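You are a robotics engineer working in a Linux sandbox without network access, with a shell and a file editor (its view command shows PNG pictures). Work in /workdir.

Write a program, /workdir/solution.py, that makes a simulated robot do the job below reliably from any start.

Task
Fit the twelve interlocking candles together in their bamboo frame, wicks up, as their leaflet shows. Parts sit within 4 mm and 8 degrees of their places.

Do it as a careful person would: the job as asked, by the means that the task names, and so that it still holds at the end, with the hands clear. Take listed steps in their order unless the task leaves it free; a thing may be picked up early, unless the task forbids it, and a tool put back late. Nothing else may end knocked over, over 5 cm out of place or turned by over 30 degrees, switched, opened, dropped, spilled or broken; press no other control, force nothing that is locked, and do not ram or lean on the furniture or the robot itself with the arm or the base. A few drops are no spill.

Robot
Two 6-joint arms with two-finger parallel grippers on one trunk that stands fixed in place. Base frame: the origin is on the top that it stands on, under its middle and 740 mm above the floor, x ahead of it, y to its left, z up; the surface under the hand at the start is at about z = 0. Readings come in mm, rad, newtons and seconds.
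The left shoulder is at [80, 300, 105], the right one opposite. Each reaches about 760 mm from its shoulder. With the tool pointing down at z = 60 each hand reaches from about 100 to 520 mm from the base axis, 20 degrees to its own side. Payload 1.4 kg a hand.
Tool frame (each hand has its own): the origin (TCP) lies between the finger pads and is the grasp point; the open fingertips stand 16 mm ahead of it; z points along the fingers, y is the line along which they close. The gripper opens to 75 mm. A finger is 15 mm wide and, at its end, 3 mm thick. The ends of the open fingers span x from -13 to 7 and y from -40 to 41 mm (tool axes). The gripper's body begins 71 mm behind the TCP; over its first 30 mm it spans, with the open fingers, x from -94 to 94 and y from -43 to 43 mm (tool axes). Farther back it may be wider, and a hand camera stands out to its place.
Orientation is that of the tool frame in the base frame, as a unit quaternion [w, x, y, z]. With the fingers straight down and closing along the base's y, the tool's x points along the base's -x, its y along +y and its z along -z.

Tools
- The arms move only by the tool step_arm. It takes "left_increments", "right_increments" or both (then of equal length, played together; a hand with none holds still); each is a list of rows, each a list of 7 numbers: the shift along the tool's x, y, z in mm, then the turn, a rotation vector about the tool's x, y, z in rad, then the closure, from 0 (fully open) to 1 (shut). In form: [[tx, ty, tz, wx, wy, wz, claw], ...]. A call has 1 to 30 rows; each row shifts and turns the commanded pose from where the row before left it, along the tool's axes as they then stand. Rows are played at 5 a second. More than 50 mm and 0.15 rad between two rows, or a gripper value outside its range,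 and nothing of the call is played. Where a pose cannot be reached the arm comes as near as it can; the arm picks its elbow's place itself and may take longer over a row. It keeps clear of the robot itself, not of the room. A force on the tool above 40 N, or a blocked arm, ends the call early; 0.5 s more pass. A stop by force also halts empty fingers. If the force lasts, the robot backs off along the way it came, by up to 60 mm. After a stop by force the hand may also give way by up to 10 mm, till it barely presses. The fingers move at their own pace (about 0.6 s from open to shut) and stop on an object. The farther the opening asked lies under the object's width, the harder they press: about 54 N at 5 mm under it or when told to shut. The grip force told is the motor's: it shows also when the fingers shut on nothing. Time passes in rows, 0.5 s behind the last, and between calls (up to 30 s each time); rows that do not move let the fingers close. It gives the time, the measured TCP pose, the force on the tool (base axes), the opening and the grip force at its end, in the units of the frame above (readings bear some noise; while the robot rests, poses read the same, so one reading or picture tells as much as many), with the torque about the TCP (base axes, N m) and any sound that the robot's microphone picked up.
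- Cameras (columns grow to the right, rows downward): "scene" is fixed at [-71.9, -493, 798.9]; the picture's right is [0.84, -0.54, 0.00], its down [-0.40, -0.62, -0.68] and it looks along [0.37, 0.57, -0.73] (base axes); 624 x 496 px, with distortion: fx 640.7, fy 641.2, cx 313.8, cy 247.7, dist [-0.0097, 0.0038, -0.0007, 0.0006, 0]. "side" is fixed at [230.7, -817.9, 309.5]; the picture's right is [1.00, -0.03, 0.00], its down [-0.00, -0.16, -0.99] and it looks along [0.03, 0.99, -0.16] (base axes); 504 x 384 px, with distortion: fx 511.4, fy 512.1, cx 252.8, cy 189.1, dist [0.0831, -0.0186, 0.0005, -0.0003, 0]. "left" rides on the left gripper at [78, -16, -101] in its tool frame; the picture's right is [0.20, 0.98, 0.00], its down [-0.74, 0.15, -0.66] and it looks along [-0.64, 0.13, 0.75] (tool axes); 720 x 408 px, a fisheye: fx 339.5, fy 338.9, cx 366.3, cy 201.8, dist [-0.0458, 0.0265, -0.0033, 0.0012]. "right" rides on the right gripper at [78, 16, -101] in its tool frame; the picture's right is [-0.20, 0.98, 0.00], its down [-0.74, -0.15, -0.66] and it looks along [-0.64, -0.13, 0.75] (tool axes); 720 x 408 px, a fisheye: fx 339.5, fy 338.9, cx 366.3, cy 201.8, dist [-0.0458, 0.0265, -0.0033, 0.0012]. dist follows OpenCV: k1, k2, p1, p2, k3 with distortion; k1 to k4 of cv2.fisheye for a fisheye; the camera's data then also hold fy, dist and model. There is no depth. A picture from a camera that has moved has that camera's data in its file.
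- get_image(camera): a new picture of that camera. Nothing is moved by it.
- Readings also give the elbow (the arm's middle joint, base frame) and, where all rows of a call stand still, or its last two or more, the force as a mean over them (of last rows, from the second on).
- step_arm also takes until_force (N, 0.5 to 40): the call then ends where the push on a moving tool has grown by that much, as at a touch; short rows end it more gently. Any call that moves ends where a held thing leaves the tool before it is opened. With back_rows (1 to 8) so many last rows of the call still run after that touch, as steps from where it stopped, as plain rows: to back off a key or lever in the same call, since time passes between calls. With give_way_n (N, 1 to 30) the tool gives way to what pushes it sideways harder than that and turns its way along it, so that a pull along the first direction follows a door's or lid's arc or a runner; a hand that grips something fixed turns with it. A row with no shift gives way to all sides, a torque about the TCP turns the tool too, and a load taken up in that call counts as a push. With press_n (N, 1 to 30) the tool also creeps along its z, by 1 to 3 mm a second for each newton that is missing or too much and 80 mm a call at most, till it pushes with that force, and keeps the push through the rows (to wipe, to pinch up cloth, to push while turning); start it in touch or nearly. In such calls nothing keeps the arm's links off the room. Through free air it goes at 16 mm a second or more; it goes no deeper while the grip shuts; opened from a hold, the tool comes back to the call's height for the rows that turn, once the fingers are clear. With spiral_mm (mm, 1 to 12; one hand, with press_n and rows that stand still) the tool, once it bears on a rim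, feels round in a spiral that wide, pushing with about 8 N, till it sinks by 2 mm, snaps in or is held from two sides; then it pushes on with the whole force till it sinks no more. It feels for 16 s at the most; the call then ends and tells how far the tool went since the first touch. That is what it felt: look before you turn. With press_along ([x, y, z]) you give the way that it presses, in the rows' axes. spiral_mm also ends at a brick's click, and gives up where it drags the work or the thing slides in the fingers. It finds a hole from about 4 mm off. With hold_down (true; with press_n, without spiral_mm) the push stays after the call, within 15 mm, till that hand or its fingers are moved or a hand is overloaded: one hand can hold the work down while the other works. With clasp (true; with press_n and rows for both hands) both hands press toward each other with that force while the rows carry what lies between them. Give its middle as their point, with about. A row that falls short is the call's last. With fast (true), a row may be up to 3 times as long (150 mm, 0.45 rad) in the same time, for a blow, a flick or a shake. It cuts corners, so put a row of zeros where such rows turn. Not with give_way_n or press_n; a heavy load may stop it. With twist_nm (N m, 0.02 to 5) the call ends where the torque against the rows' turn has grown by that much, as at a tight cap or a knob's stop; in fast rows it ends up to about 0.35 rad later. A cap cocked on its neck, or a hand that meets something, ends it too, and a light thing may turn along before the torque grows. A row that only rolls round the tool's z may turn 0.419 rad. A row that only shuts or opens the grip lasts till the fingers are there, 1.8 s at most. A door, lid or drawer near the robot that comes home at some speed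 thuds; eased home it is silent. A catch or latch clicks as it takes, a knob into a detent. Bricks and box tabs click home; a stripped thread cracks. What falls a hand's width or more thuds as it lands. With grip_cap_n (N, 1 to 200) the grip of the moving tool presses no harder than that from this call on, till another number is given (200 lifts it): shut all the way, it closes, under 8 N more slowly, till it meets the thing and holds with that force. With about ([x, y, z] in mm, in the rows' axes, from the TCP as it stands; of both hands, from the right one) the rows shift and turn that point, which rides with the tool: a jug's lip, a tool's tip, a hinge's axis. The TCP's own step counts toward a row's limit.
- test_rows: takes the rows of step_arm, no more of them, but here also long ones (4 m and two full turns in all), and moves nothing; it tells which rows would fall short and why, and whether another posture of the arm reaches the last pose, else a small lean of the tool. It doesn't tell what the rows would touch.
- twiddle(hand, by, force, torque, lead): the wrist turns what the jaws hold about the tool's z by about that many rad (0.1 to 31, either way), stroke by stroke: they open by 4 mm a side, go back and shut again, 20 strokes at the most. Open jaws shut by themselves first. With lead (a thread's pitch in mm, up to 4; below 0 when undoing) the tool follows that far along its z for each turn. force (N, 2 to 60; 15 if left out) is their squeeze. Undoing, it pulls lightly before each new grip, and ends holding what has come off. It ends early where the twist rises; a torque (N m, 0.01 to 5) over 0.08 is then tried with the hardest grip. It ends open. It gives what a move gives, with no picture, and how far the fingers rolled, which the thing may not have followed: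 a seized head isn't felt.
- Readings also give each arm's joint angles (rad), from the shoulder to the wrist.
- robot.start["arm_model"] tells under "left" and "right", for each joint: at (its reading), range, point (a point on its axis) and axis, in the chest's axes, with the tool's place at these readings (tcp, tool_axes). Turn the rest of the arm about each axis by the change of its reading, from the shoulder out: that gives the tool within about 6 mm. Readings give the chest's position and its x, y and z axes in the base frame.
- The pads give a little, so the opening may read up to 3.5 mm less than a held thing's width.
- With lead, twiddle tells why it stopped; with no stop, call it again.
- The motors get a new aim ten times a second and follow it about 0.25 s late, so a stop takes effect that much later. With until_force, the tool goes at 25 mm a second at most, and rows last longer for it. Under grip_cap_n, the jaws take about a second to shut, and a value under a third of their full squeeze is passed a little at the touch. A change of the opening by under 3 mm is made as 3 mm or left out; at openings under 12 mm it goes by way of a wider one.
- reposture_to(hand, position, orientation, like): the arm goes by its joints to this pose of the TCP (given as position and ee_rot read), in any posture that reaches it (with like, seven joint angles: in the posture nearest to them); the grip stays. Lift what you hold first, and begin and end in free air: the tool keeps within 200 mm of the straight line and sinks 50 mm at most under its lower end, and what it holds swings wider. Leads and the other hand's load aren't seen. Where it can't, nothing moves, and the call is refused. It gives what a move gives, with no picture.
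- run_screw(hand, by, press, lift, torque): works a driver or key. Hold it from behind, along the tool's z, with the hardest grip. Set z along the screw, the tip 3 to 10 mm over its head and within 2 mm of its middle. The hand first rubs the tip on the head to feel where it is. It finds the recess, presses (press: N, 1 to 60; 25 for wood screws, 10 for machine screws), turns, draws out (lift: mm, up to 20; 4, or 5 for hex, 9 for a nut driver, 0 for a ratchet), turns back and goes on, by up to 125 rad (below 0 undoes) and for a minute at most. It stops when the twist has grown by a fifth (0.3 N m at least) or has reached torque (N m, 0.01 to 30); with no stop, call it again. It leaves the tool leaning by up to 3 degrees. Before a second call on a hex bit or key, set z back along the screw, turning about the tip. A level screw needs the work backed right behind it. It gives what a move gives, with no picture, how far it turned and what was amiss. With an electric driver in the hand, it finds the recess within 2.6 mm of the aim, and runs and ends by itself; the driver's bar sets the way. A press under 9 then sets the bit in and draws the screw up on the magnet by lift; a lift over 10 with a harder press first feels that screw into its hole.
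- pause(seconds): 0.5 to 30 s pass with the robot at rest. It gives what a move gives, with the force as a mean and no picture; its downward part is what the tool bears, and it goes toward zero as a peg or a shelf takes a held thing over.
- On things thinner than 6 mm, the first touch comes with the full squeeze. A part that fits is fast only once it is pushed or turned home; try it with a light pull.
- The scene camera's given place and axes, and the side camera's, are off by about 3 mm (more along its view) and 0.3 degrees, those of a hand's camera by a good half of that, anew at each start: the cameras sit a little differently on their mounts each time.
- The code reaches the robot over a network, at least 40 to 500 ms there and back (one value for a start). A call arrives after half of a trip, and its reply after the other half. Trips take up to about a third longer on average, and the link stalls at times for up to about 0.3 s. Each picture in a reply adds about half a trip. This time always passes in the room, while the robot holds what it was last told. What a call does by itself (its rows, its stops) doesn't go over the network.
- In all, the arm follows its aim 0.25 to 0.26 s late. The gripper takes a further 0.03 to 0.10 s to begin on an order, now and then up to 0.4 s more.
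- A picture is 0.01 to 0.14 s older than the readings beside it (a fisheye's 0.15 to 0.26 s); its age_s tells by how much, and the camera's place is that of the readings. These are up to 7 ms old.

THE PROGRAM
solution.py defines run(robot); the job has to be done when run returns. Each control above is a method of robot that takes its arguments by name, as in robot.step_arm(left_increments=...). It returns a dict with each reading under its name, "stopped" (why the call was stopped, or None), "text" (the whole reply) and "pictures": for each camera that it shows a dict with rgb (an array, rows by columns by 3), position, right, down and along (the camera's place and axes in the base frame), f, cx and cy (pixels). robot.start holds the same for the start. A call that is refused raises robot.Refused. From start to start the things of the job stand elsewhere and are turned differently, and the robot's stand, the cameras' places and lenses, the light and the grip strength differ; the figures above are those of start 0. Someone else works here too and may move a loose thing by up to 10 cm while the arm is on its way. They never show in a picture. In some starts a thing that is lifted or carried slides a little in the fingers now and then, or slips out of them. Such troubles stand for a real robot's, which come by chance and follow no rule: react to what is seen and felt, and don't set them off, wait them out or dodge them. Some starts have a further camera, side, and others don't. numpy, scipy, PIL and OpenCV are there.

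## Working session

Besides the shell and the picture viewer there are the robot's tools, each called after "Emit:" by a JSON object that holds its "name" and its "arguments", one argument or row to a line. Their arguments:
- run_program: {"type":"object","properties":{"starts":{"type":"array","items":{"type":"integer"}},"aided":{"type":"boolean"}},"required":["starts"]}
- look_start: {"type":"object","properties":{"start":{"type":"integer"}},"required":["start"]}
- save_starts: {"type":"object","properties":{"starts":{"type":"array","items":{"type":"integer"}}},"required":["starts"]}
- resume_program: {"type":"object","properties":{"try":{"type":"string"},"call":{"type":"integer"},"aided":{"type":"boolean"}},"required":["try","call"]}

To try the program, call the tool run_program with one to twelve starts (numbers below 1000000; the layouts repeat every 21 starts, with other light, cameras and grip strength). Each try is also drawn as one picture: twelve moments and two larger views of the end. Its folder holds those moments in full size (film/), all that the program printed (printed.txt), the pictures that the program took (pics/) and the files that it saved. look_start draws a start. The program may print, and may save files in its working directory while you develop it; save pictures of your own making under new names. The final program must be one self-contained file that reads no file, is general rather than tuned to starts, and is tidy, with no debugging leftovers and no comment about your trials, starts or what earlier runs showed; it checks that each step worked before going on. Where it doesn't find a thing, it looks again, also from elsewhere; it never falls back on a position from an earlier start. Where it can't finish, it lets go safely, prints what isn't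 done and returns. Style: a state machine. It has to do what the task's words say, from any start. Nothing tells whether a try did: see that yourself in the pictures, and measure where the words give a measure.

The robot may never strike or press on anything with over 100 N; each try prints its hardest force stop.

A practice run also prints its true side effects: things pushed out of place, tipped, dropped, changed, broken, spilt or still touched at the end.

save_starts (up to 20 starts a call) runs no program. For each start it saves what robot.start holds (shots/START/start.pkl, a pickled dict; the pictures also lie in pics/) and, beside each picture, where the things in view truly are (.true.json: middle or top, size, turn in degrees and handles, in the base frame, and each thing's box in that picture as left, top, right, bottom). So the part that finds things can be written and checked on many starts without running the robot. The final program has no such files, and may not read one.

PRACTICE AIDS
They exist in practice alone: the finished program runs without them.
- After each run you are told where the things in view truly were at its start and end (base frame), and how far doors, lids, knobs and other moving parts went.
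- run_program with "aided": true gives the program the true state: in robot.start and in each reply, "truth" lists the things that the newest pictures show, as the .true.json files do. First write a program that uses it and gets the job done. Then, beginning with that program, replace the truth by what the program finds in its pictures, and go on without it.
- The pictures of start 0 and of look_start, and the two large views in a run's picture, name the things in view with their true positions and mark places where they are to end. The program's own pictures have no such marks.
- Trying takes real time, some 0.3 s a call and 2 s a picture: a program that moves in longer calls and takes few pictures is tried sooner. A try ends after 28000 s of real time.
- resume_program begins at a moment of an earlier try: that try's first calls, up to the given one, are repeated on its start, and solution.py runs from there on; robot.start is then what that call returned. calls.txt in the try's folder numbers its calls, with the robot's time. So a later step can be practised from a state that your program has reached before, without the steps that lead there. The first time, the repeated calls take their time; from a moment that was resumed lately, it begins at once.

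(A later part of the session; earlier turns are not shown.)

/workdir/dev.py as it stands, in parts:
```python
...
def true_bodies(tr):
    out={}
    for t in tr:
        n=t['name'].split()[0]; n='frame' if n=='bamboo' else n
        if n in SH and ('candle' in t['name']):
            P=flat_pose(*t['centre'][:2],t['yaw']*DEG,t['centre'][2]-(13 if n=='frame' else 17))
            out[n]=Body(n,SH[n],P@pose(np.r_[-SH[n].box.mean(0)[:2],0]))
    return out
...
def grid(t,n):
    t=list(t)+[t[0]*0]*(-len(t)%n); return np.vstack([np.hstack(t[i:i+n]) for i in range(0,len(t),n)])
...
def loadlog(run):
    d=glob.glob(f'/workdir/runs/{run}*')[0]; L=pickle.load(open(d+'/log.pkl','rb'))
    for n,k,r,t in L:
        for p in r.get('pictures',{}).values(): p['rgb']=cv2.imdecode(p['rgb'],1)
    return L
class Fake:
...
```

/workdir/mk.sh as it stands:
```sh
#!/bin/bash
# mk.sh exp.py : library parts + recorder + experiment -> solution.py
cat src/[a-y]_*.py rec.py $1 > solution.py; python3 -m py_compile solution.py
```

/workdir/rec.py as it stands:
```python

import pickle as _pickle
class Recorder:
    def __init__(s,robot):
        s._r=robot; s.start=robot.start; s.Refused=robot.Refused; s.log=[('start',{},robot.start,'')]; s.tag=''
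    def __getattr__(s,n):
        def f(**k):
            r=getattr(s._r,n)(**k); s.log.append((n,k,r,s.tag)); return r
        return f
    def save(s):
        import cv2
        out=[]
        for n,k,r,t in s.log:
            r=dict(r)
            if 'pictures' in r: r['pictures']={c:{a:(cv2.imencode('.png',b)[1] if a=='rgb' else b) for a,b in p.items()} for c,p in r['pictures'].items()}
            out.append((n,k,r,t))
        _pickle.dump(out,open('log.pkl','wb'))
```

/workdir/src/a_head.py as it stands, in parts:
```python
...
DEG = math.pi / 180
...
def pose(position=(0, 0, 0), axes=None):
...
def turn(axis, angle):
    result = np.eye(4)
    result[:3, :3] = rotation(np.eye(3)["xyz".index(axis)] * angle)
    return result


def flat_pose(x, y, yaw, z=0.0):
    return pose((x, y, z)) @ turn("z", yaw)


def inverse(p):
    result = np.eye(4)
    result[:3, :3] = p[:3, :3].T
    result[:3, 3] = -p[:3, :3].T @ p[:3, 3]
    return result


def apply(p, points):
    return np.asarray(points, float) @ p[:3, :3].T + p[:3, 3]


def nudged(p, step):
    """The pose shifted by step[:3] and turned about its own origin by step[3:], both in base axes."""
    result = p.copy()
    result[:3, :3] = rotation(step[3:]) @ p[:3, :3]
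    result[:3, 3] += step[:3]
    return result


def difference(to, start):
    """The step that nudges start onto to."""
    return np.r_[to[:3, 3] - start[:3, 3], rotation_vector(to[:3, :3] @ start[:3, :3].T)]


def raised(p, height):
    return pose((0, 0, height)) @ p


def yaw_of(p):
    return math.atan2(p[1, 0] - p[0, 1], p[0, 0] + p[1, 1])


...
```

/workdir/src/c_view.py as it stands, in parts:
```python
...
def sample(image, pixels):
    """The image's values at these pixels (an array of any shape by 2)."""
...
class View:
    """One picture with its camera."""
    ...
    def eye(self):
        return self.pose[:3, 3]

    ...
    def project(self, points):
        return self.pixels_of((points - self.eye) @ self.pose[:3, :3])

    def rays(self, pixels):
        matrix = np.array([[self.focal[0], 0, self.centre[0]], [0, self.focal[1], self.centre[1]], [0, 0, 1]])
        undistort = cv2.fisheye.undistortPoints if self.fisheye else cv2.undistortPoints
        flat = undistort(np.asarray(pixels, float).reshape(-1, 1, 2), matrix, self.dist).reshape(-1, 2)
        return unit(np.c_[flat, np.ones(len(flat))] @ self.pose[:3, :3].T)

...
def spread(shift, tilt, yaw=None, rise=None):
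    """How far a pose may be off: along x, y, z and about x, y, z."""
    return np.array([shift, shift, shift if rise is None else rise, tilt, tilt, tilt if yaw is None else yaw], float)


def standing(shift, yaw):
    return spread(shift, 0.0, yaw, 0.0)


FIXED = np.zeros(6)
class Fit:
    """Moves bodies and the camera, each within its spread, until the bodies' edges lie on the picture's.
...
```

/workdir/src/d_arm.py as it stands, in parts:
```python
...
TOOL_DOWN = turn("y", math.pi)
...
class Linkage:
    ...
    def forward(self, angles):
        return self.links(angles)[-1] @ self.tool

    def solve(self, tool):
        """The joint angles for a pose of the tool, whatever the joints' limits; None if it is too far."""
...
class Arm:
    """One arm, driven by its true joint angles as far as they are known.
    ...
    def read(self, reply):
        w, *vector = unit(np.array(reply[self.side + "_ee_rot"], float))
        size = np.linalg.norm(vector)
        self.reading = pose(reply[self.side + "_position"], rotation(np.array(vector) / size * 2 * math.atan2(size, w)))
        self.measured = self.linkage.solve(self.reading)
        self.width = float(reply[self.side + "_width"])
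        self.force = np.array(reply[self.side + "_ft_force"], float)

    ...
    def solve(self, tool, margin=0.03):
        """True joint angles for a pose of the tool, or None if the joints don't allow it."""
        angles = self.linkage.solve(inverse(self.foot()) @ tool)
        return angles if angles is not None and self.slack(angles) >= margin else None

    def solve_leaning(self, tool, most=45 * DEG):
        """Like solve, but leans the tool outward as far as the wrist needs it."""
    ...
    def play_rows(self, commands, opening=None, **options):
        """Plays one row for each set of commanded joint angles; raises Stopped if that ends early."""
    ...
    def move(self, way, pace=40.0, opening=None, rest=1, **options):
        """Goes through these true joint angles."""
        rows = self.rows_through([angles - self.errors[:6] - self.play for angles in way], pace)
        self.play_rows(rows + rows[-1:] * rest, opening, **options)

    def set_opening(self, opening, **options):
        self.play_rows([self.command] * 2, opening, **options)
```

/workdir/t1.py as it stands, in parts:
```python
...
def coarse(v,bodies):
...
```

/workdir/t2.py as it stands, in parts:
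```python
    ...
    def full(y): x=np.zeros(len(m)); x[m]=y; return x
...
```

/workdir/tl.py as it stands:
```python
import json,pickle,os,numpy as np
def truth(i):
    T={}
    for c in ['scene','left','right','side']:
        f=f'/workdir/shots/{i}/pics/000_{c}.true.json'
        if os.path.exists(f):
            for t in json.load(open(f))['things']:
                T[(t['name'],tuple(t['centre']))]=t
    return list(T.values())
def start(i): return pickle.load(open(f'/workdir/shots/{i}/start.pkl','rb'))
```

View /workdir/start0/pics/000_scene.png

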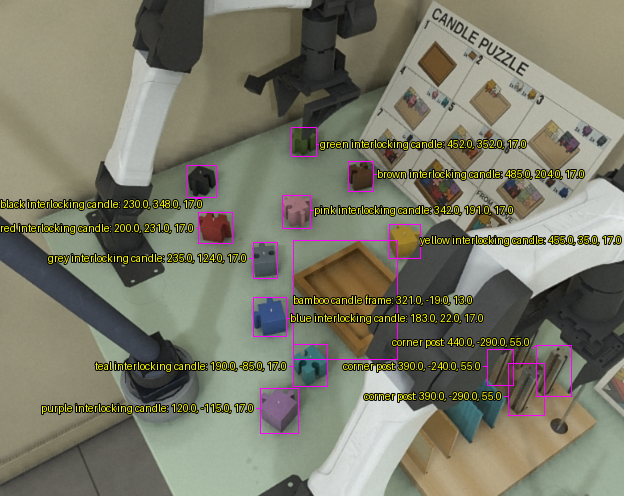

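```bash
cd /workdir && ls runs/005_start0 runs/005_start0/pics runs/004_start0/pics | head -90; cat runs/005_start0/printed.txt; python3 -c "
from tl import *
for t in truth(0): print(t)
" | cut -c1-300
```

```text
runs/004_start0/pics:
000_left.json
000_left.png
000_right.json
000_right.png
000_scene.json
000_scene.png
000_side.json
000_side.png
003_left.json
003_left.png
006_left.json
006_left.png
008_left.json
008_left.png
011_left.json
011_left.png
013_left.json
013_left.png
016_left.json
016_left.png
018_left.json
018_left.png
021_left.json
021_left.png
024_left.json
024_left.png
026_left.json
026_left.png
029_left.json
029_left.png
031_left.json
031_left.png
034_left.json
034_left.png
036_left.json
036_left.png
039_left.json
039_left.png
041_left.json
041_left.png
043_left.json
043_left.png
045_left.json
045_left.png
048_left.json
048_left.png
050_left.json
050_left.png
053_left.json
053_left.png
055_left.json
055_left.png
058_left.json
058_left.png
060_left.json
060_left.png
063_left.json
063_left.png
065_left.json
065_left.png
068_left.json
068_left.png
070_left.json
070_left.png
072_left.json
072_left.png
074_left.json
074_left.png
077_left.json
077_left.png
080_left.json
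080_left.png
083_left.json
083_left.png
085_left.json
085_left.png
088_left.json
088_left.png
090_left.json
090_left.png
093_left.json
093_left.png
095_left.json
095_left.png
097_left.json
097_left.png
099_left.json
099_left.png
102_left.json
right [-5.72667018e-04  5.20699244e-02  1.63331920e+00  1.45620353e+00
  1.57079633e+00 -5.72667018e-04]
left [0.70168869 0.38704625 1.42064639 1.33390002 1.57079633 0.70168869]
right [ 0.51685522 -0.40653974  2.15226133  1.00280814  0.97782801 -0.93244449]
right [ 0.70129366 -0.20090793  2.11071881  0.80744981  1.11718214 -0.77016168]
left [0.81596629 0.38316739 1.4657033  1.29272197 1.57079633 0.81596629]
left [ 0.98143493  0.41203581  1.42512719  1.30442966  1.57079633 -0.5893614 ]
Traceback (most recent call last):
  File "solution.py", line 643, in run
    go(L,270,30,100,-90); pic('right','hand')
    ~~^^^^^^^^^^^^^^^^^^
  File "solution.py", line 636, in go
    a.move([q],**k)
    ~~~~~~^^^^^^^^^
  File "solution.py", line 608, in move
    self.play_rows(rows + rows[-1:] * rest, opening, **options)
    ~~~~~~~~~~~~~~^^^^^^^^^^^^^^^^^^^^^^^^^^^^^^^^^^^^^^^^^^^^^
  File "solution.py", line 585, in play_rows
    raise Stopped(trouble)
<run_path>.Stopped: left hand out of reach, approached as far as the arm can
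{'name': 'bamboo candle frame', 'centre': [321.0, -19.0, 13.0], 'size': [169.0, 133.0, 26.0], 'yaw': 92.0, 'tilt': 0, 'foot_top_z': [0.0, 26.0], 'box': [252, 262, 350, 315]}
{'name': 'yellow interlocking candle', 'centre': [455.0, 35.0, 17.0], 'size': [46.0, 46.0, 34.0], 'yaw': 72.0, 'tilt': 0, 'foot_top_z': [0.0, 34.0], 'box': [354, 260, 382, 287]}
{'name': 'white interlocking candle', 'centre': [400.0, -164.0, 17.0], 'size': [46.0, 35.0, 34.0], 'yaw': -145.0, 'tilt': 0, 'foot_top_z': [0.0, 34.0], 'box': [349, 302, 365, 338]}
{'name': 'grey interlocking candle', 'centre': [235.0, 124.0, 17.0], 'size': [35.0, 46.0, 34.0], 'yaw': 155.0, 'tilt': 0, 'foot_top_z': [0.0, 34.0], 'box': [229, 247, 254, 272]}
{'name': 'purple interlocking candle', 'centre': [120.0, -115.0, 17.0], 'size': [46.0, 46.0, 34.0], 'yaw': -160.0, 'tilt': 0, 'foot_top_z': [0.0, 34.0], 'box': [145, 293, 181, 329]}
{'name': 'teal interlocking candle', 'centre': [190.0, -85.0, 17.0], 'size': [35.0, 35.0, 34.0], 'yaw': -178.0, 'tilt': 0, 'foot_top_z': [0.0, 34.0], 'box': [201, 286, 225, 317]}
{'name': 'pink interlocking candle', 'centre': [342.0, 191.0, 17.0], 'size': [46.0, 56.0, 34.0], 'yaw': 176.0, 'tilt': 0, 'foot_top_z': [0.0, 34.0], 'box': [283, 237, 306, 260]}
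{'name': 'green interlocking candle', 'centre': [452.0, 352.0, 17.0], 'size': [56.0, 46.0, 34.0], 'yaw': -173.0, 'tilt': 0, 'foot_top_z': [0.0, 34.0], 'box': [322, 220, 347, 239]}
{'name': 'orange interlocking candle', 'centre': [486.0, -48.0, 17.0], 'size': [35.0, 35.0, 34.0], 'yaw': 144.0, 'tilt': 0, 'foot_top_z': [0.0, 34.0], 'box': [387, 275, 406, 306]}
{'name': 'blue interlocking candle', 'centre': [183.0, 22.0, 17.0], 'size': [46.0, 46.0, 34.0], 'yaw': 71.0, 'tilt': 0, 'foot_top_z': [0.0, 34.0], 'box': [199, 264, 227, 290]}
{'name': 'brown interlocking candle', 'centre': [485.0, 204.0, 17.0], 'size': [35.0, 35.0, 34.0], 'yaw': -13.0, 'tilt': 0, 'foot_top_z': [0.0, 34.0], 'box': [354, 235, 372, 257]}
{'name': 'red interlocking candle', 'centre': [200.0, 231.0, 17.0], 'size': [56.0, 35.0, 34.0], 'yaw': -45.0, 'tilt': 0, 'foot_top_z': [0.0, 34.0], 'box': [214, 233, 237, 255]}
{'name': 'black interlocking candle', 'centre': [230.0, 348.0, 17.0], 'size': [35.0, 46.0, 34.0], 'yaw': 120.0, 'tilt': 0, 'foot_top_z': [0.0, 34.0], 'box': [231, 220, 252, 239]}
{'name': 'corner post', 'centre': [390.0, -290.0, 55.0], 'size': [18.0, 18.0, 100.0], 'yaw': -90.0, 'tilt': 0, 'foot_top_z': [5.0, 105.0], 'box': [374, 291, 399, 375]}
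{'name': 'corner post', 'centre': [440.0, -290.0, 55.0], 'size': [18.0, 18.0, 100.0], 'yaw': -90.0, 'tilt': 0, 'foot_top_z': [5.0, 105.0], 'box': [418, 290, 446, 375]}
{'name': 'corner post', 'centre': [390.0, -240.0, 55.0], 'size': [18.0, 18.0, 100.0], 'yaw': -90.0, 'tilt': 0, 'foot_top_z': [5.0, 105.0], 'box': [363, 275, 385, 352]}
```

```bash
cd /workdir && cat > e1.py <<'EOF'
def run(robot):
    robot=Recorder(robot)
    try:
        L,R=Arm(robot,'left'),Arm(robot,'right')
        def go(a,x,y,z,yaw,tilt=0,**k):
            q=a.solve_leaning(flat_pose(x,y,yaw*DEG,z)@turn('y',-tilt*DEG)@TOOL_DOWN); print(a.side,q)
            a.move([q],**k)
        def pic(c,tag): robot.tag=tag; robot.get_image(camera=c)
        go(R,250,-330,180,0)
        go(L,320,300,120,0)
        for w in (75,65,55,45,35,20,0):
            L.set_opening(w); R.set_opening(w); pic('left','open%d'%w); pic('right','open%d'%w); print(L.width,R.width)
        L.set_opening(45)
        go(L,320,60,100,-30)
        go(L,320,-5,70,-30)
        q0=L.command.copy()
        down=L.linkage.solve(raised(L.linkage.forward(q0),-5))-q0; print('down',down)
        s=np.sign(down); s[[0,4,5]]=1
        rng=np.random.default_rng(1)
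        for i in range(24):
            d=rng.normal(size=6)*np.r_[.7,.7,0.3,.003,.003,.01]*(i%12>3)
            q=L.linkage.solve(nudged(L.linkage.forward(q0),d))
            A=np.array([.014,.014,.024,.024,.024,.03])
            if i<12: L.play_rows([q-s*A,q-s*A,q-s*A*.6,q-s*A*.3,q,q])
            else: L.play_rows([q+s*A*k for k in (-1,-1,.75,.75,-.55,-.55,.4,.4,-.25,-.25,.1,.1,0)])
            robot.tag=('runup' if i<12 else 'dither',q); robot.get_image(camera='left')
    finally: robot.save()
EOF
./mk.sh e1.py
```

```text
(no output)
```

Emit:
{"name": "run_program", "arguments": {
  "starts": [0],
  "aided": true
}}

```text
start 0: the program ran to its end; ended at 101 s after 81 calls; force stops 0; side effects: none; picture: runs/006_start0/film.png
truly, at the start (base frame, mm): bamboo candle frame middle [321.0, -19.0, 13.0], turned 92.0 degrees; yellow interlocking candle middle [455.0, 35.0, 17.0], turned 72.0 degrees; white interlocking candle middle [400.0, -164.0, 17.0], turned -145.0 degrees; grey interlocking candle middle [235.0, 124.0, 17.0], turned 155.0 degrees; purple interlocking candle middle [120.0, -115.0, 17.0], turned -160.0 degrees; teal interlocking candle middle [190.0, -85.0, 17.0], turned -178.0 degrees; pink interlocking candle middle [342.0, 191.0, 17.0], turned 176.0 degrees; green interlocking candle middle [452.0, 352.0, 17.0], turned -173.0 degrees; orange interlocking candle middle [486.0, -48.0, 17.0], turned 144.0 degrees; blue interlocking candle middle [183.0, 22.0, 17.0], turned 71.0 degrees; brown interlocking candle middle [485.0, 204.0, 17.0], turned -13.0 degrees; red interlocking candle middle [200.0, 231.0, 17.0], turned -45.0 degrees; black interlocking candle middle [230.0, 348.0, 17.0], turned 120.0 degrees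; corner post middle [390.0, -290.0, 55.0], turned -90.0 degrees; corner post middle [440.0, -290.0, 55.0], turned -90.0 degrees; corner post middle [390.0, -240.0, 55.0], turned -90.0 degrees
truly, at the end (base frame, mm): bamboo candle frame middle [321.0, -19.0, 13.0], turned 92.0 degrees; yellow interlocking candle middle [455.0, 35.0, 17.0], turned 72.0 degrees; white interlocking candle middle [400.0, -164.0, 17.0], turned -145.0 degrees; grey interlocking candle middle [235.0, 124.0, 17.0], turned 155.0 degrees; purple interlocking candle middle [120.0, -115.0, 17.0], turned -160.0 degrees; teal interlocking candle middle [190.0, -85.0, 17.0], turned -178.0 degrees; pink interlocking candle middle [342.0, 191.0, 17.0], turned 176.0 degrees; green interlocking candle middle [452.0, 352.0, 17.0], turned -173.0 degrees; orange interlocking candle middle [486.0, -48.0, 17.0], turned 144.0 degrees; blue interlocking candle middle [183.0, 22.0, 17.0], turned 71.0 degrees; brown interlocking candle middle [485.0, 204.0, 17.0], turned -13.0 degrees; red interlocking candle middle [200.0, 231.0, 17.0], turned -45.0 degrees; black interlocking candle middle [230.0, 348.0, 17.0], turned 120.0 degrees; smooth mould wall middle [264.0, -265.0, 48.0], turned -90.0 degrees; smooth mould wall middle [226.0, -265.0, 48.0], turned -90.0 degrees; fluted mould wall middle [302.0, -265.0, 48.0], turned -90.0 degrees
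right [-0.12710186 -0.16166634  1.74622741  1.50469524  1.57236688 -0.12714296]
left [1.97225312e-04 1.21059995e-01 1.71677868e+00 1.30375398e+00
 1.57079633e+00 1.97225312e-04]
75.0 75.0
65.0 65.0
55.0 55.0
45.0 45.0
35.0 35.0
20.0 20.0
0.0 0.0
left [0.72109923 0.49210399 1.30845122 1.34103744 1.57079633 0.19750045]
left [0.83163178 0.70143038 1.09514059 1.34502169 1.57079633 0.30803301]
down [ 0.         -0.00011034  0.02000715 -0.01989681  0.          0.        ]
```

```bash
cd /workdir && cat > t3.py <<'EOF'
from dev import *
L=loadlog('006')
P=[(t,c,p) for n,k,r,t in L[1:] if n=='get_image' for c,p in r['pictures'].items()]
cv2.imwrite('v/a.png',grid([p['rgb'][:,:,::-1] for t,c,p in P if isinstance(t,str) and t in('open75','open45','open0')],2))
EOF
python3 t3.py
```

```text
(no output)
```

View /workdir/v/a.png

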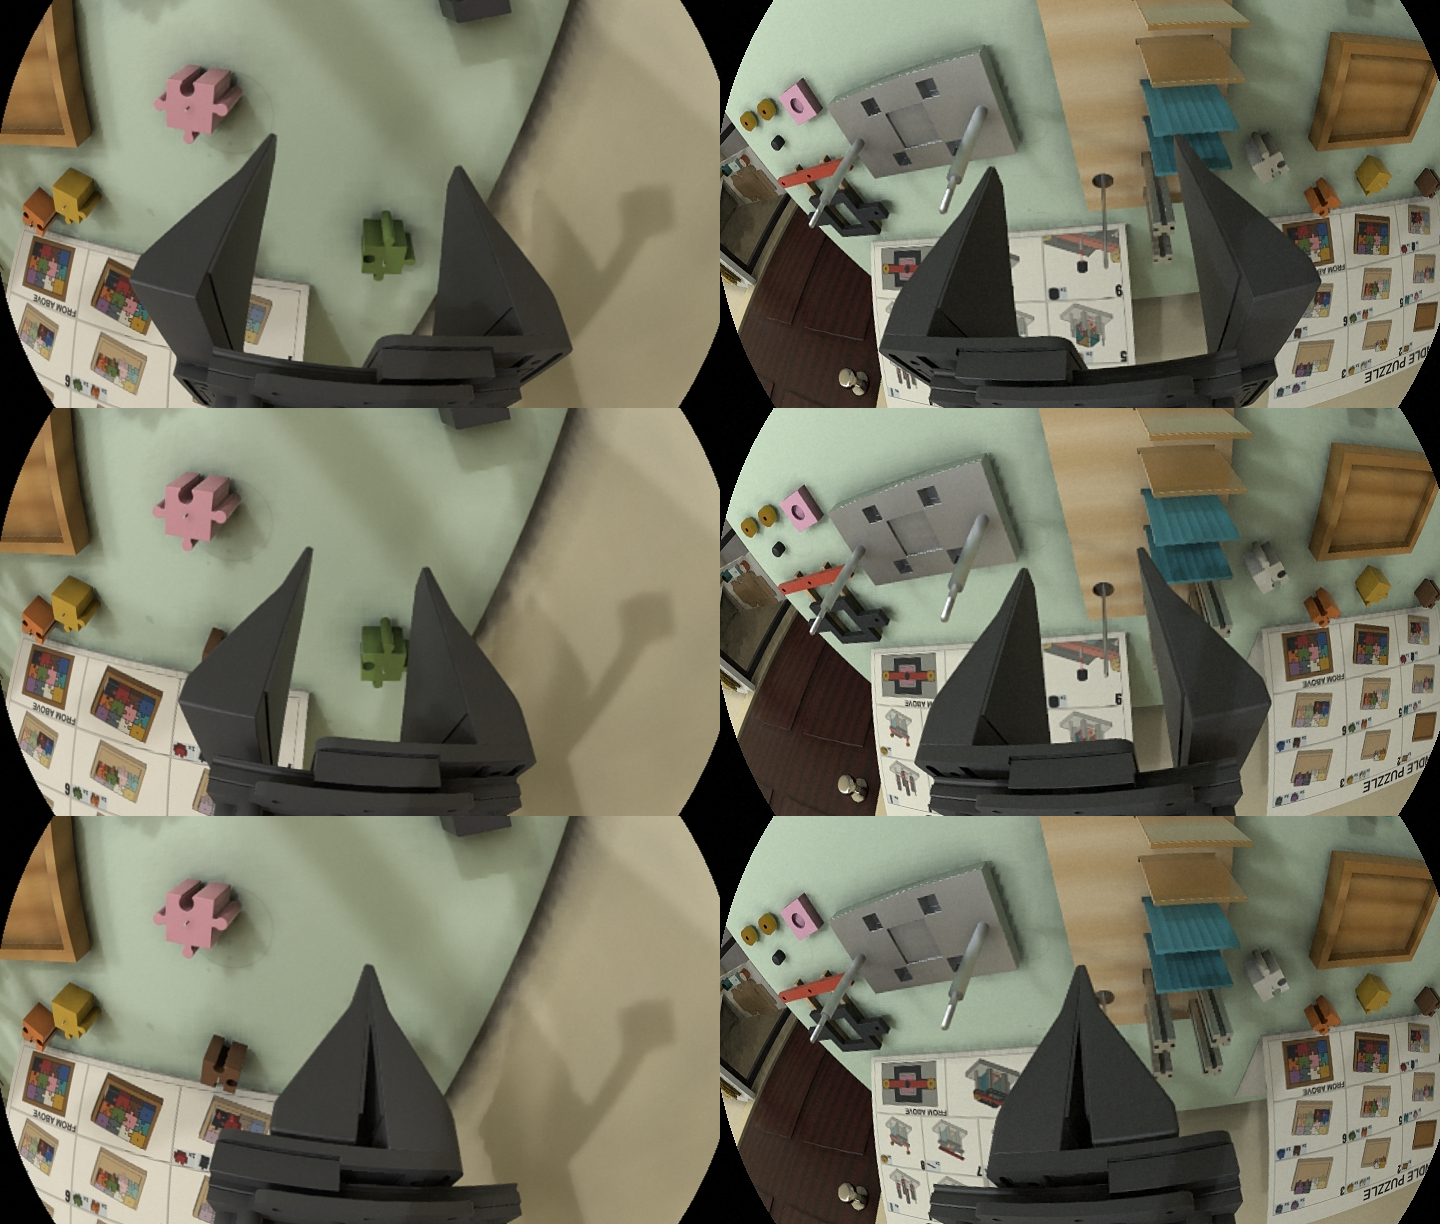

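```bash
cd /workdir && cat > t3.py <<'EOF'
from dev import *
L=loadlog('006')
P=[(t,c,p) for n,k,r,t in L[1:] if n=='get_image' for c,p in r['pictures'].items()]
T=[]
for t,c,p in P:
    if isinstance(t,str) and t in('open75','open20') and c=='left':
        im=(255*(p['rgb'][:,:,::-1]/255.)**0.55).astype(np.uint8)[110:408,110:600]
        im=cv2.resize(im,None,fx=3,fy=3,interpolation=cv2.INTER_CUBIC)
        for x in range(120,600,20): cv2.line(im,((x-110)*3+1,0),((x-110)*3+1,12),(0,0,255)); cv2.putText(im,str(x),((x-110)*3-12,26),0,.4,(0,0,255))
        for y in range(120,408,20): cv2.line(im,(0,(y-110)*3+1),(12,(y-110)*3+1),(0,0,255)); cv2.putText(im,str(y),(14,(y-110)*3+5),0,.4,(0,0,255))
        T.append(im)
cv2.imwrite('v/a.png',np.vstack(T))
EOF
python3 t3.py
cat > t4.py <<'EOF'
from dev import *
from t1 import coarse
L=loadlog('006'); A=Arm(Fake(L[0][2]),'left')
B=true_bodies(truth(0)); first=None; rows=[]
for n,k,r,t in L[1:]:
    if n=='step_arm' and 'left_position' in r: A.read(r)
    if n=='get_image' and isinstance(t,tuple):
        v=View(r['pictures']['left']); v.usable[:]=0; v.usable[3:135,60:660]=1; v.usable[3:270,60:170]=1; v.usable[3:270,520:660]=1;v.usable[3:330,312:400]=1
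        P0=v.pose.copy(); mount=inverse(A.reading)@P0
        bs=[B[n] for n in ('frame','yellow','blue','teal','grey','purple','white')]
        if first is None:
            coarse(v,bs); f=Fit(v,bs,[standing(.4,.4*DEG)]*len(bs),spread(15,6*DEG),reaches=(8,8,6,6,4,3,2,1.5,1.5)); first=v.pose@inverse(P0); print(f.support)
        v.pose=first@P0
        f=Fit(v,bs,[FIXED]*len(bs),spread(15,6*DEG),reaches=(8,8,6,6,4,3,2,1.5,1.5))
        tool=v.pose@inverse(mount); want=first@A.linkage.forward(t[1]); read=first@A.reading
        d=difference(tool,want); e=difference(tool,read)
        print(t[0],'true-cmd',d[:3],d[3:]/DEG,'true-read',e[:3],e[3:]/DEG,'q',((A.measured-t[1])*1e3).round(0),round(f.support['frame'],2))
EOF
python3 t4.py
```

```text
{'frame': np.float32(0.830032), 'yellow': np.float32(0.0), 'blue': np.float32(0.0), 'teal': np.float32(0.9710091), 'grey': np.float32(0.0), 'purple': np.float32(0.0), 'white': np.float32(0.0)}
runup true-cmd [-1.19  0.56 -1.24] [ 0.29  0.58 -0.45] true-read [ 0.02 -0.04  0.01] [ 0.03  0.02 -0.  ] q [ 1.  6. -3.  7. -4. -8.] 0.84
runup true-cmd [-1.34  0.19 -1.44] [ 0.19  0.31 -0.35] true-read [-0.22 -0.12  0.03] [0.14 0.06 0.01] q [ 1. -0.  7. -3. -2. -5.] 0.86
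runup true-cmd [-1.15 -0.01 -0.71] [ 0.2   0.43 -0.26] true-read [-0.25 -0.27  0.06] [ 0.22  0.05 -0.02] q [-0.  1.  2.  1. -5. -5.] 0.85
runup true-cmd [-1.53  0.31 -0.88] [ 0.23  0.5  -0.57] true-read [-0.22 -0.18  0.17] [ 0.12  0.01 -0.  ] q [  1.   3.   1.   3.  -4. -10.] 0.85
runup true-cmd [-1.38 -0.16 -0.08] [ 0.52  0.61 -0.47] true-read [-0.17 -0.22  0.36] [ 0.3   0.06 -0.  ] q [ 1.  7. -8. 10. -4. -8.] 0.82
runup true-cmd [-0.82  0.52 -1.05] [-0.15  0.22 -0.37] true-read [-0.23  0.27 -0.18] [-0.14 -0.09  0.01] q [-0.  1.  2. -0. -4. -7.] 0.86
runup true-cmd [-0.63  0.2  -1.5 ] [ 0.19  0.46 -0.43] true-read [-0.18 -0.17  0.02] [0.18 0.11 0.  ] q [-0.  3.  2. -1. -4. -8.] 0.85
runup true-cmd [-1.29  0.39  0.  ] [ 0.28  0.56 -0.62] true-read [-0.14  0.1   0.34] [ 0.04 -0.01  0.01] q [  1.   7.  -9.  11.  -4. -11.] 0.85
runup true-cmd [-0.42  0.59  0.03] [ 0.31  0.71 -0.41] true-read [-0.31 -0.1   0.28] [ 0.07 -0.   -0.01] q [ -2.  11. -15.  15.  -6. -10.] 0.84
runup true-cmd [-0.67  0.08 -0.64] [ 0.15  0.38 -0.39] true-read [-0.25 -0.02  0.02] [-0.02 -0.05  0.  ] q [ 0.  7. -8.  8. -3. -7.] 0.86
runup true-cmd [-0.45 -0.86 -0.13] [ 0.3   0.47 -0.44] true-read [-0.11 -0.21  0.43] [ 0.11 -0.01  0.  ] q [  1.  11. -15.  12.  -3.  -7.] 0.85
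runup true-cmd [-1.6  -0.15 -1.11] [ 0.3   0.44 -0.42] true-read [-0.32 -0.41  0.06] [ 0.06 -0.01 -0.02] q [ 2.  5. -3.  5. -3. -6.] 0.85
dither true-cmd [ 0.06 -1.97  1.36] [ 0.2  -0.31 -0.19] true-read [-0.05 -0.52  0.67] [ 0.15 -0.08 -0.01] q [ 4.  3. -9.  4.  4.  1.] 0.85
dither true-cmd [-0.63 -0.95 -0.48] [ 0.3   0.12 -0.27] true-read [-0.83 -1.    0.22] [ 0.27  0.   -0.15] q [-1.  3. -2.  0. -1. -3.] 0.86
dither true-cmd [-0.49 -1.89  1.7 ] [ 0.1  -0.18 -0.39] true-read [-0.7  -0.71  0.68] [ 0.13 -0.09 -0.12] q [  2.   3. -10.   5.   1.  -3.] 0.84
dither true-cmd [-1.18 -0.46  0.15] [ 0.48  0.02 -0.39] true-read [-0.98 -0.87  0.32] [ 0.24 -0.05 -0.13] q [ 1.  3. -3.  4.  2. -4.] 0.86
dither true-cmd [-0.79 -1.57  1.96] [-0.09 -0.12 -0.17] true-read [-0.7  -0.84  0.48] [ 0.14 -0.04 -0.12] q [ 1. -3. -2.  1. -2. -0.] 0.82
dither true-cmd [ 0.11 -1.89  1.47] [-0.04 -0.15 -0.53] true-read [-0.49 -0.55  0.55] [ 0.09 -0.11 -0.07] q [  1.   4. -12.   5.  -1.  -6.] 0.84
dither true-cmd [-0.38 -1.74  0.21] [-0.16 -0.41 -0.22] true-read [-0.46 -0.61  0.19] [-0.05 -0.12 -0.05] q [ 3. -1.  1. -5.  3.  0.] 0.84
dither true-cmd [ 0.27 -1.35  1.84] [ 0.2  -0.15 -0.53] true-read [-0.22 -0.35  0.6 ] [ 0.12 -0.09 -0.02] q [  2.   6. -15.   9.   2.  -7.] 0.84
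dither true-cmd [-0.64 -1.12  0.13] [ 0.04 -0.28 -0.33] true-read [-0.88 -1.    0.3 ] [-0.05 -0.16 -0.15] q [ 1.  1. -1. -0.  3. -2.] 0.84
dither true-cmd [-0.42 -1.84  1.12] [ 0.1  -0.03 -0.55] true-read [-0.7  -0.99  0.64] [ 0.27 -0.07 -0.12] q [ 1.  2. -6.  2. -2. -7.] 0.81
dither true-cmd [-2.02 -0.56 -0.96] [ 0.48  0.33 -0.49] true-read [-1.09 -1.05  0.14] [ 0.28  0.03 -0.2 ] q [ 1.  3.  1.  2. -1. -4.] 0.83
dither true-cmd [-1.28 -0.79 -0.24] [ 0.09 -0.05 -0.5 ] true-read [-0.97 -0.91  0.12] [ 0.12 -0.03 -0.15] q [ 1. -2.  5. -4.  0. -5.] 0.85
```

View /workdir/v/a.png

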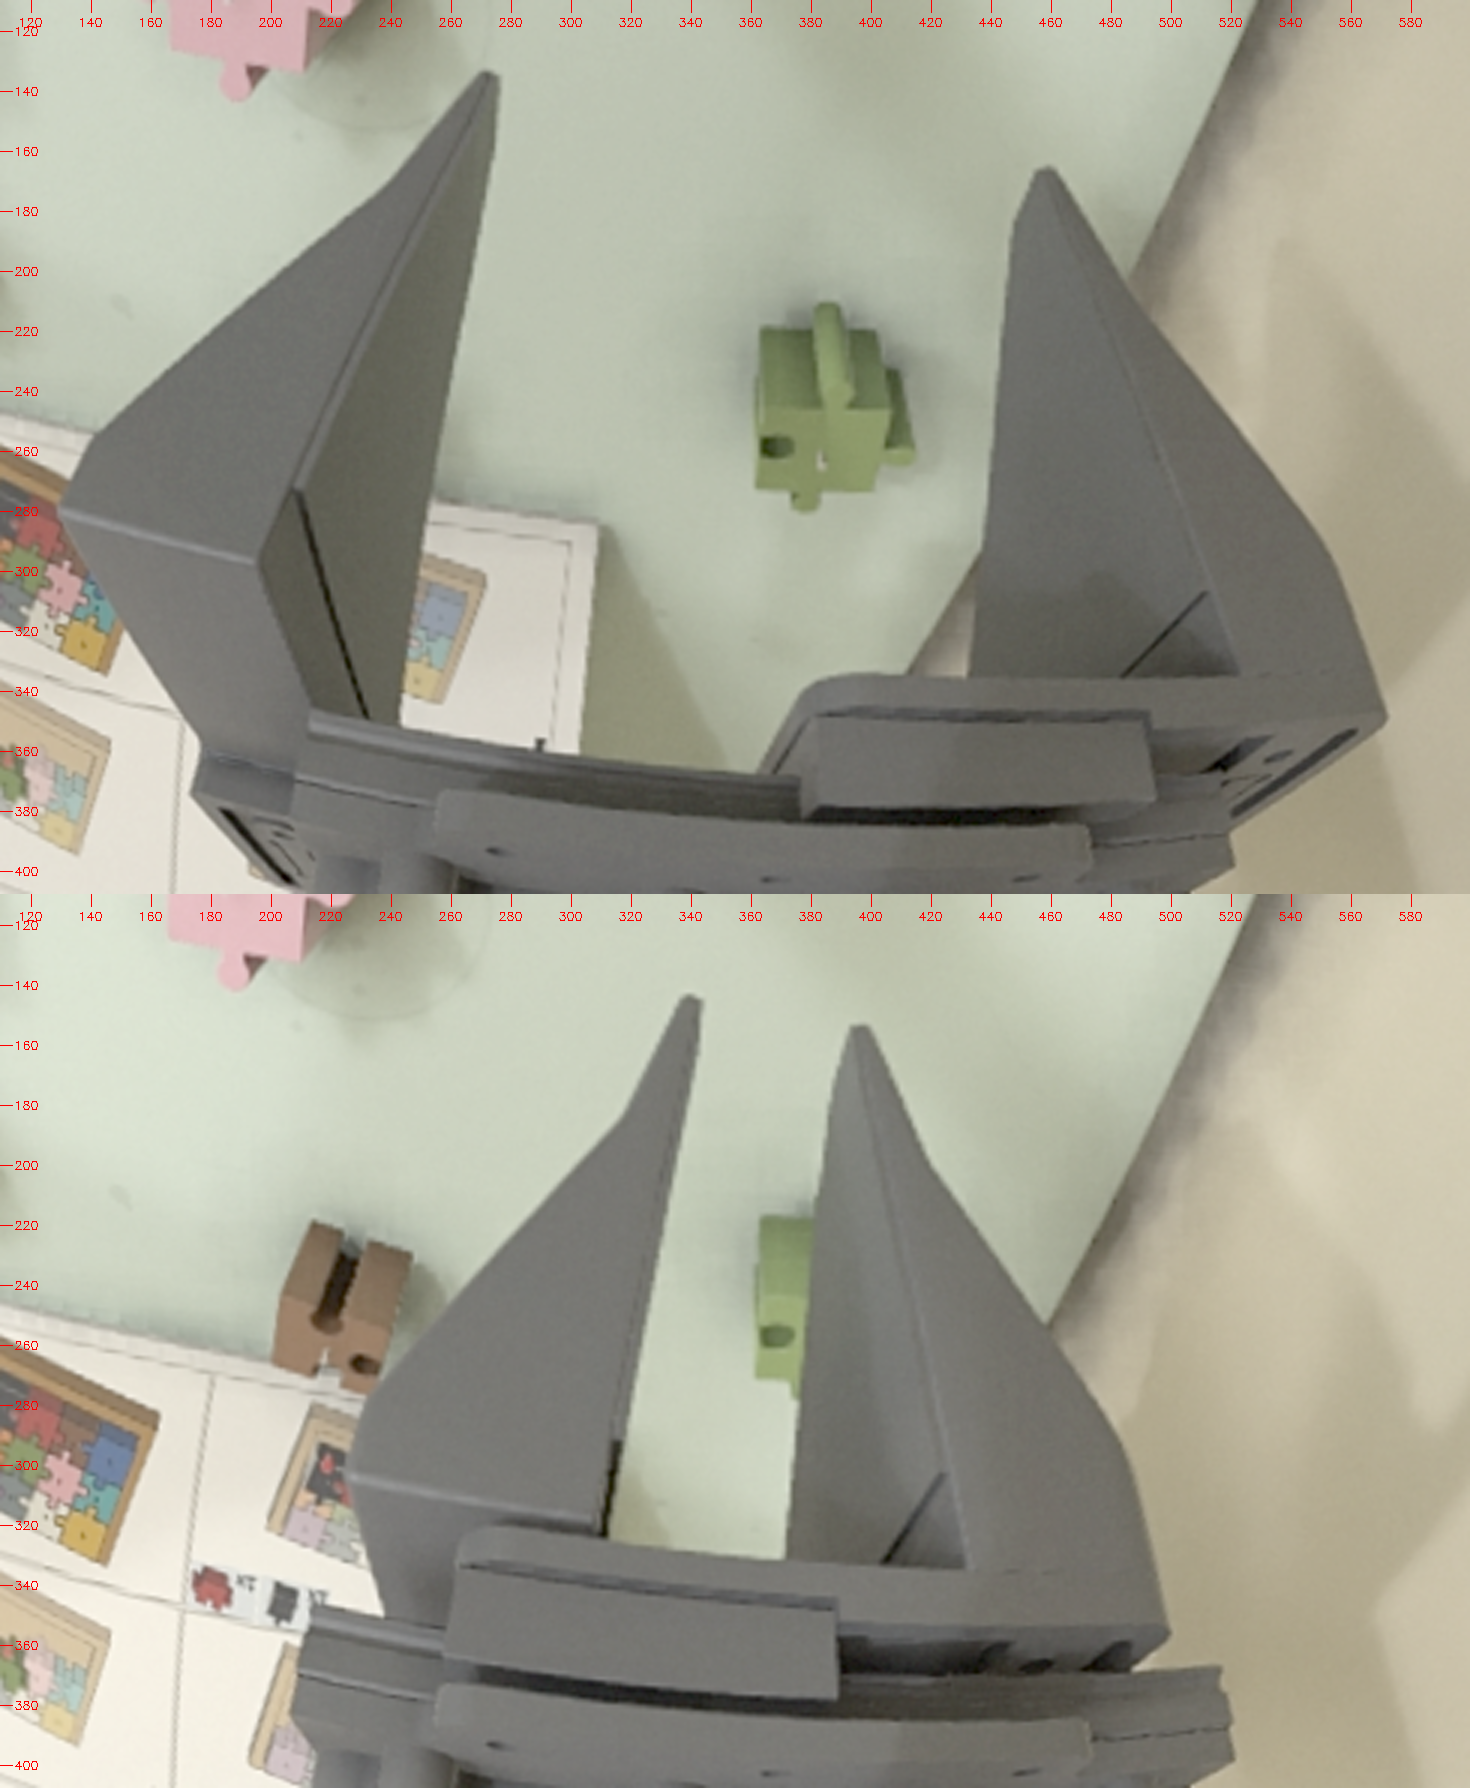

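```bash
cd /workdir && cat > t3.py <<'EOF'
from dev import *
L=loadlog('006'); A=Arm(Fake(L[0][2]),'left')
V={}
for n,k,r,t in L[1:]:
    if n=='step_arm' and 'left_position' in r: A.read(r)
    if n=='get_image' and isinstance(t,str) and 'left' in r['pictures']:
        v=View(r['pictures']['left']); v.pose=inverse(A.reading)@v.pose; V[t]=v
print(v.pose)
v=V['open75']
def tri(p75,p20,s):
    M=np.zeros((3,3));b=np.zeros(3)
    for p,w in((p75,75),(p20,20)):
        d=v.rays([p])[0]; o=v.eye-np.array([0,s*w/2,0]); Q=np.eye(3)-np.outer(d,d); M+=Q;b+=Q@o
    return np.linalg.solve(M,b)
for n,a,b,s in [('tipo',(272,133.7),(339,143.7),-1),('tipi',(275.7,135.7),(344,145.7),-1),('bend',(238,173),(317,185.7),-1),('A',(141.3,255.7),(231.3,281.7),-1),('B',(129.7,280.3),(225.3,302.3),-1),('C',(195.7,297),(309.7,319),-1),('pad',(209.5,272.3),(316,290),-1),
  ('tip',(458,165.7),(396.3,153.7),1),('bend',(488,206.3),(420.3,200),1),('A',(554.7,296.3),(483,293.3),1),('pad',(512.3,307),(424.5,303),1),('corner',(572,349),(499.5,356),1)]:
    print(n,tri(a,b,s))
# pad plane outline of the +y finger, and of the -y finger
for s,px in ((1,[(459,166),(455,167),(448,184),(443,240),(437,293),(433,335),(512.3,307),(484,335),(523,334)]),(-1,[(275.7,135.7),(276,150),(262,230),(244,340),(209.5,272.3),(233,349)])):
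    for p in px:
        d=v.rays([p])[0]; print(s,p,v.eye+d*(s*37.5-v.eye[1])/d[1])
EOF
python3 t3.py
```

```text
[[   0.2    -0.74   -0.64   78.  ]
 [   0.98    0.15    0.13  -15.5 ]
 [   0.     -0.66    0.75 -100.74]
 [   0.      0.      0.      1.  ]]
tipo [ 6.98 -2.15 15.12]
tipi [ 7.71 -0.13 12.95]
bend [  7.15  -7.69 -13.37]
A [  6.59 -25.37 -54.6 ]
B [  7.23 -25.12 -62.31]
C [  9.39  -4.53 -63.67]
pad [  7.95  -3.77 -54.72]
tip [ 7.18  1.42 14.87]
bend [  6.67   8.67 -10.31]
A [  9.63  21.61 -51.83]
pad [  8.49   3.99 -55.35]
corner [  6.63  24.55 -69.9 ]
1 (459, 166) [ 9.62 37.5  10.86]
1 (455, 167) [ 6.72 37.5  14.12]
1 (448, 184) [-2.4  37.5  13.73]
1 (443, 240) [-18.    37.5   -5.43]
1 (437, 293) [-32.16  37.5  -23.29]
1 (433, 335) [-41.73  37.5  -38.72]
1 (512.3, 307) [ 13.36  37.5  -58.54]
1 (484, 335) [ -3.4  37.5 -58.3]
1 (523, 334) [ 14.72  37.5  -67.69]
-1 (275.7, 135.7) [  8.04 -37.5   12.24]
-1 (276, 150) [ -0.45 -37.5   14.81]
-1 (262, 230) [-22.65 -37.5  -10.02]
-1 (244, 340) [-40.89 -37.5  -50.58]
-1 (209.5, 272.3) [ 18.25 -37.5  -61.59]
-1 (233, 349) [-24.8  -37.5  -61.37]
```

```bash
cd /workdir
cat > t5.py <<'EOF'
from dev import *
T=[]
for i in range(21):
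    B=true_bodies(truth(i)); s=start(i)
    if 'frame' not in B: print(i,'no frame'); continue
    F=B['frame']; best=None
    g=np.stack(np.meshgrid(np.arange(-100,100,.8),np.arange(80,-80,-.8)),-1); P=apply(F.pose,np.dstack([g,np.full(g.shape[:2],10.)]))
    v=View(s['pictures']['scene']); im=sample(v.image,v.project(P))[:,:,::-1].astype(np.uint8).copy()
    cv2.putText(im,'%d %d'%(i,yaw_of(F.pose)/DEG),(2,14),0,.5,(0,0,255)); T.append(im)
    print(i,F.pose[:2,3],round(yaw_of(F.pose)/DEG),len(B),end=' | ')
cv2.imwrite('v/a.png',grid(T,6))
EOF
python3 t5.py
```

```text
0 [321. -19.] 92 13 | 1 [378. 168.] -37 13 | 2 [331. 105.] -92 13 | 3 [226.  46.] 180 13 | 4 [355. 209.] -96 13 | 5 [329. 231.] -97 13 | 6 [414.  91.] -81 13 | 7 [386.  -1.] 174 13 | 8 [409.  78.] -80 13 | 9 [295. 115.] -80 13 | 10 [332. 106.] -87 13 | 11 [211. 153.] -85 13 | 12 [320.  90.] -90 13 | 13 [343.  86.] -91 13 | 14 [369.  79.] -26 13 | 15 [311. 157.] 172 13 | 16 [276.  58.] -179 13 | 17 [324.  84.] -90 13 | 18 [352.   5.] -174 13 | 19 [303. 100.] -96 13 | 20 [395.  76.] 66 13 | 
```

View /workdir/v/a.png

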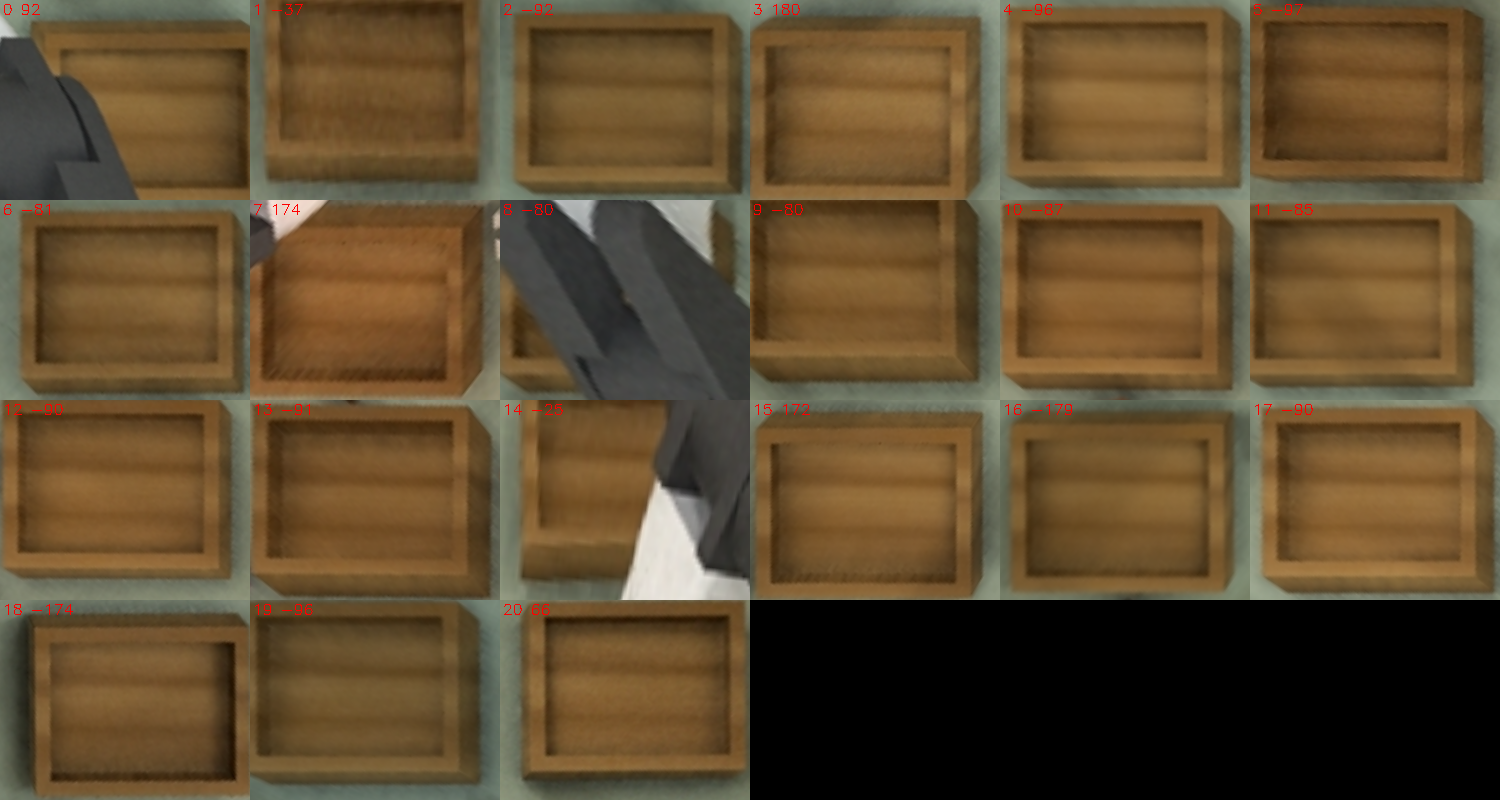

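```bash
cd /workdir && cat > t5.py <<'EOF'
from dev import *
im=np.full((800,900,3),255,np.uint8)
px=lambda x,y:(int(560-y),int(680-x))
for x in range(0,700,100): cv2.line(im,px(x,550),px(x,-330),(220,220,220)); cv2.putText(im,str(x),px(x,555),0,.4,0)
for y in range(-300,600,100): cv2.line(im,px(-80,y),px(650,y),(220,220,220)); cv2.putText(im,str(y),px(-100,y),0,.4,0)
for s in (1,-1):
    for r in (60,200,460): cv2.circle(im,px(60,300*s),r,(255,150,150))
cv2.circle(im,px(0,0),50,(255,0,0))
for i in range(21):
    B=true_bodies(truth(i))
    for n,b in B.items():
        cv2.putText(im,str(i),px(b.pose[0,3]-4,b.pose[1,3]+6),0,.4,(0,0,255) if n=='frame' else (0,0,0))
cv2.imwrite('v/a.png',im)
T=[]
for i in (3,7,12,16):
    p=start(i)['pictures']['left']['rgb'][:,:,::-1]; T.append(p)
cv2.imwrite('v/b.png',grid(T,2))
EOF
python3 t5.py; ls v; ls runs/003_start0/pics | wc -l
```

```text
a.png
b.png
fits4.pkl
fits4b.pkl
lay.png
sc0.png
sc1.png
sc2.png
28
```

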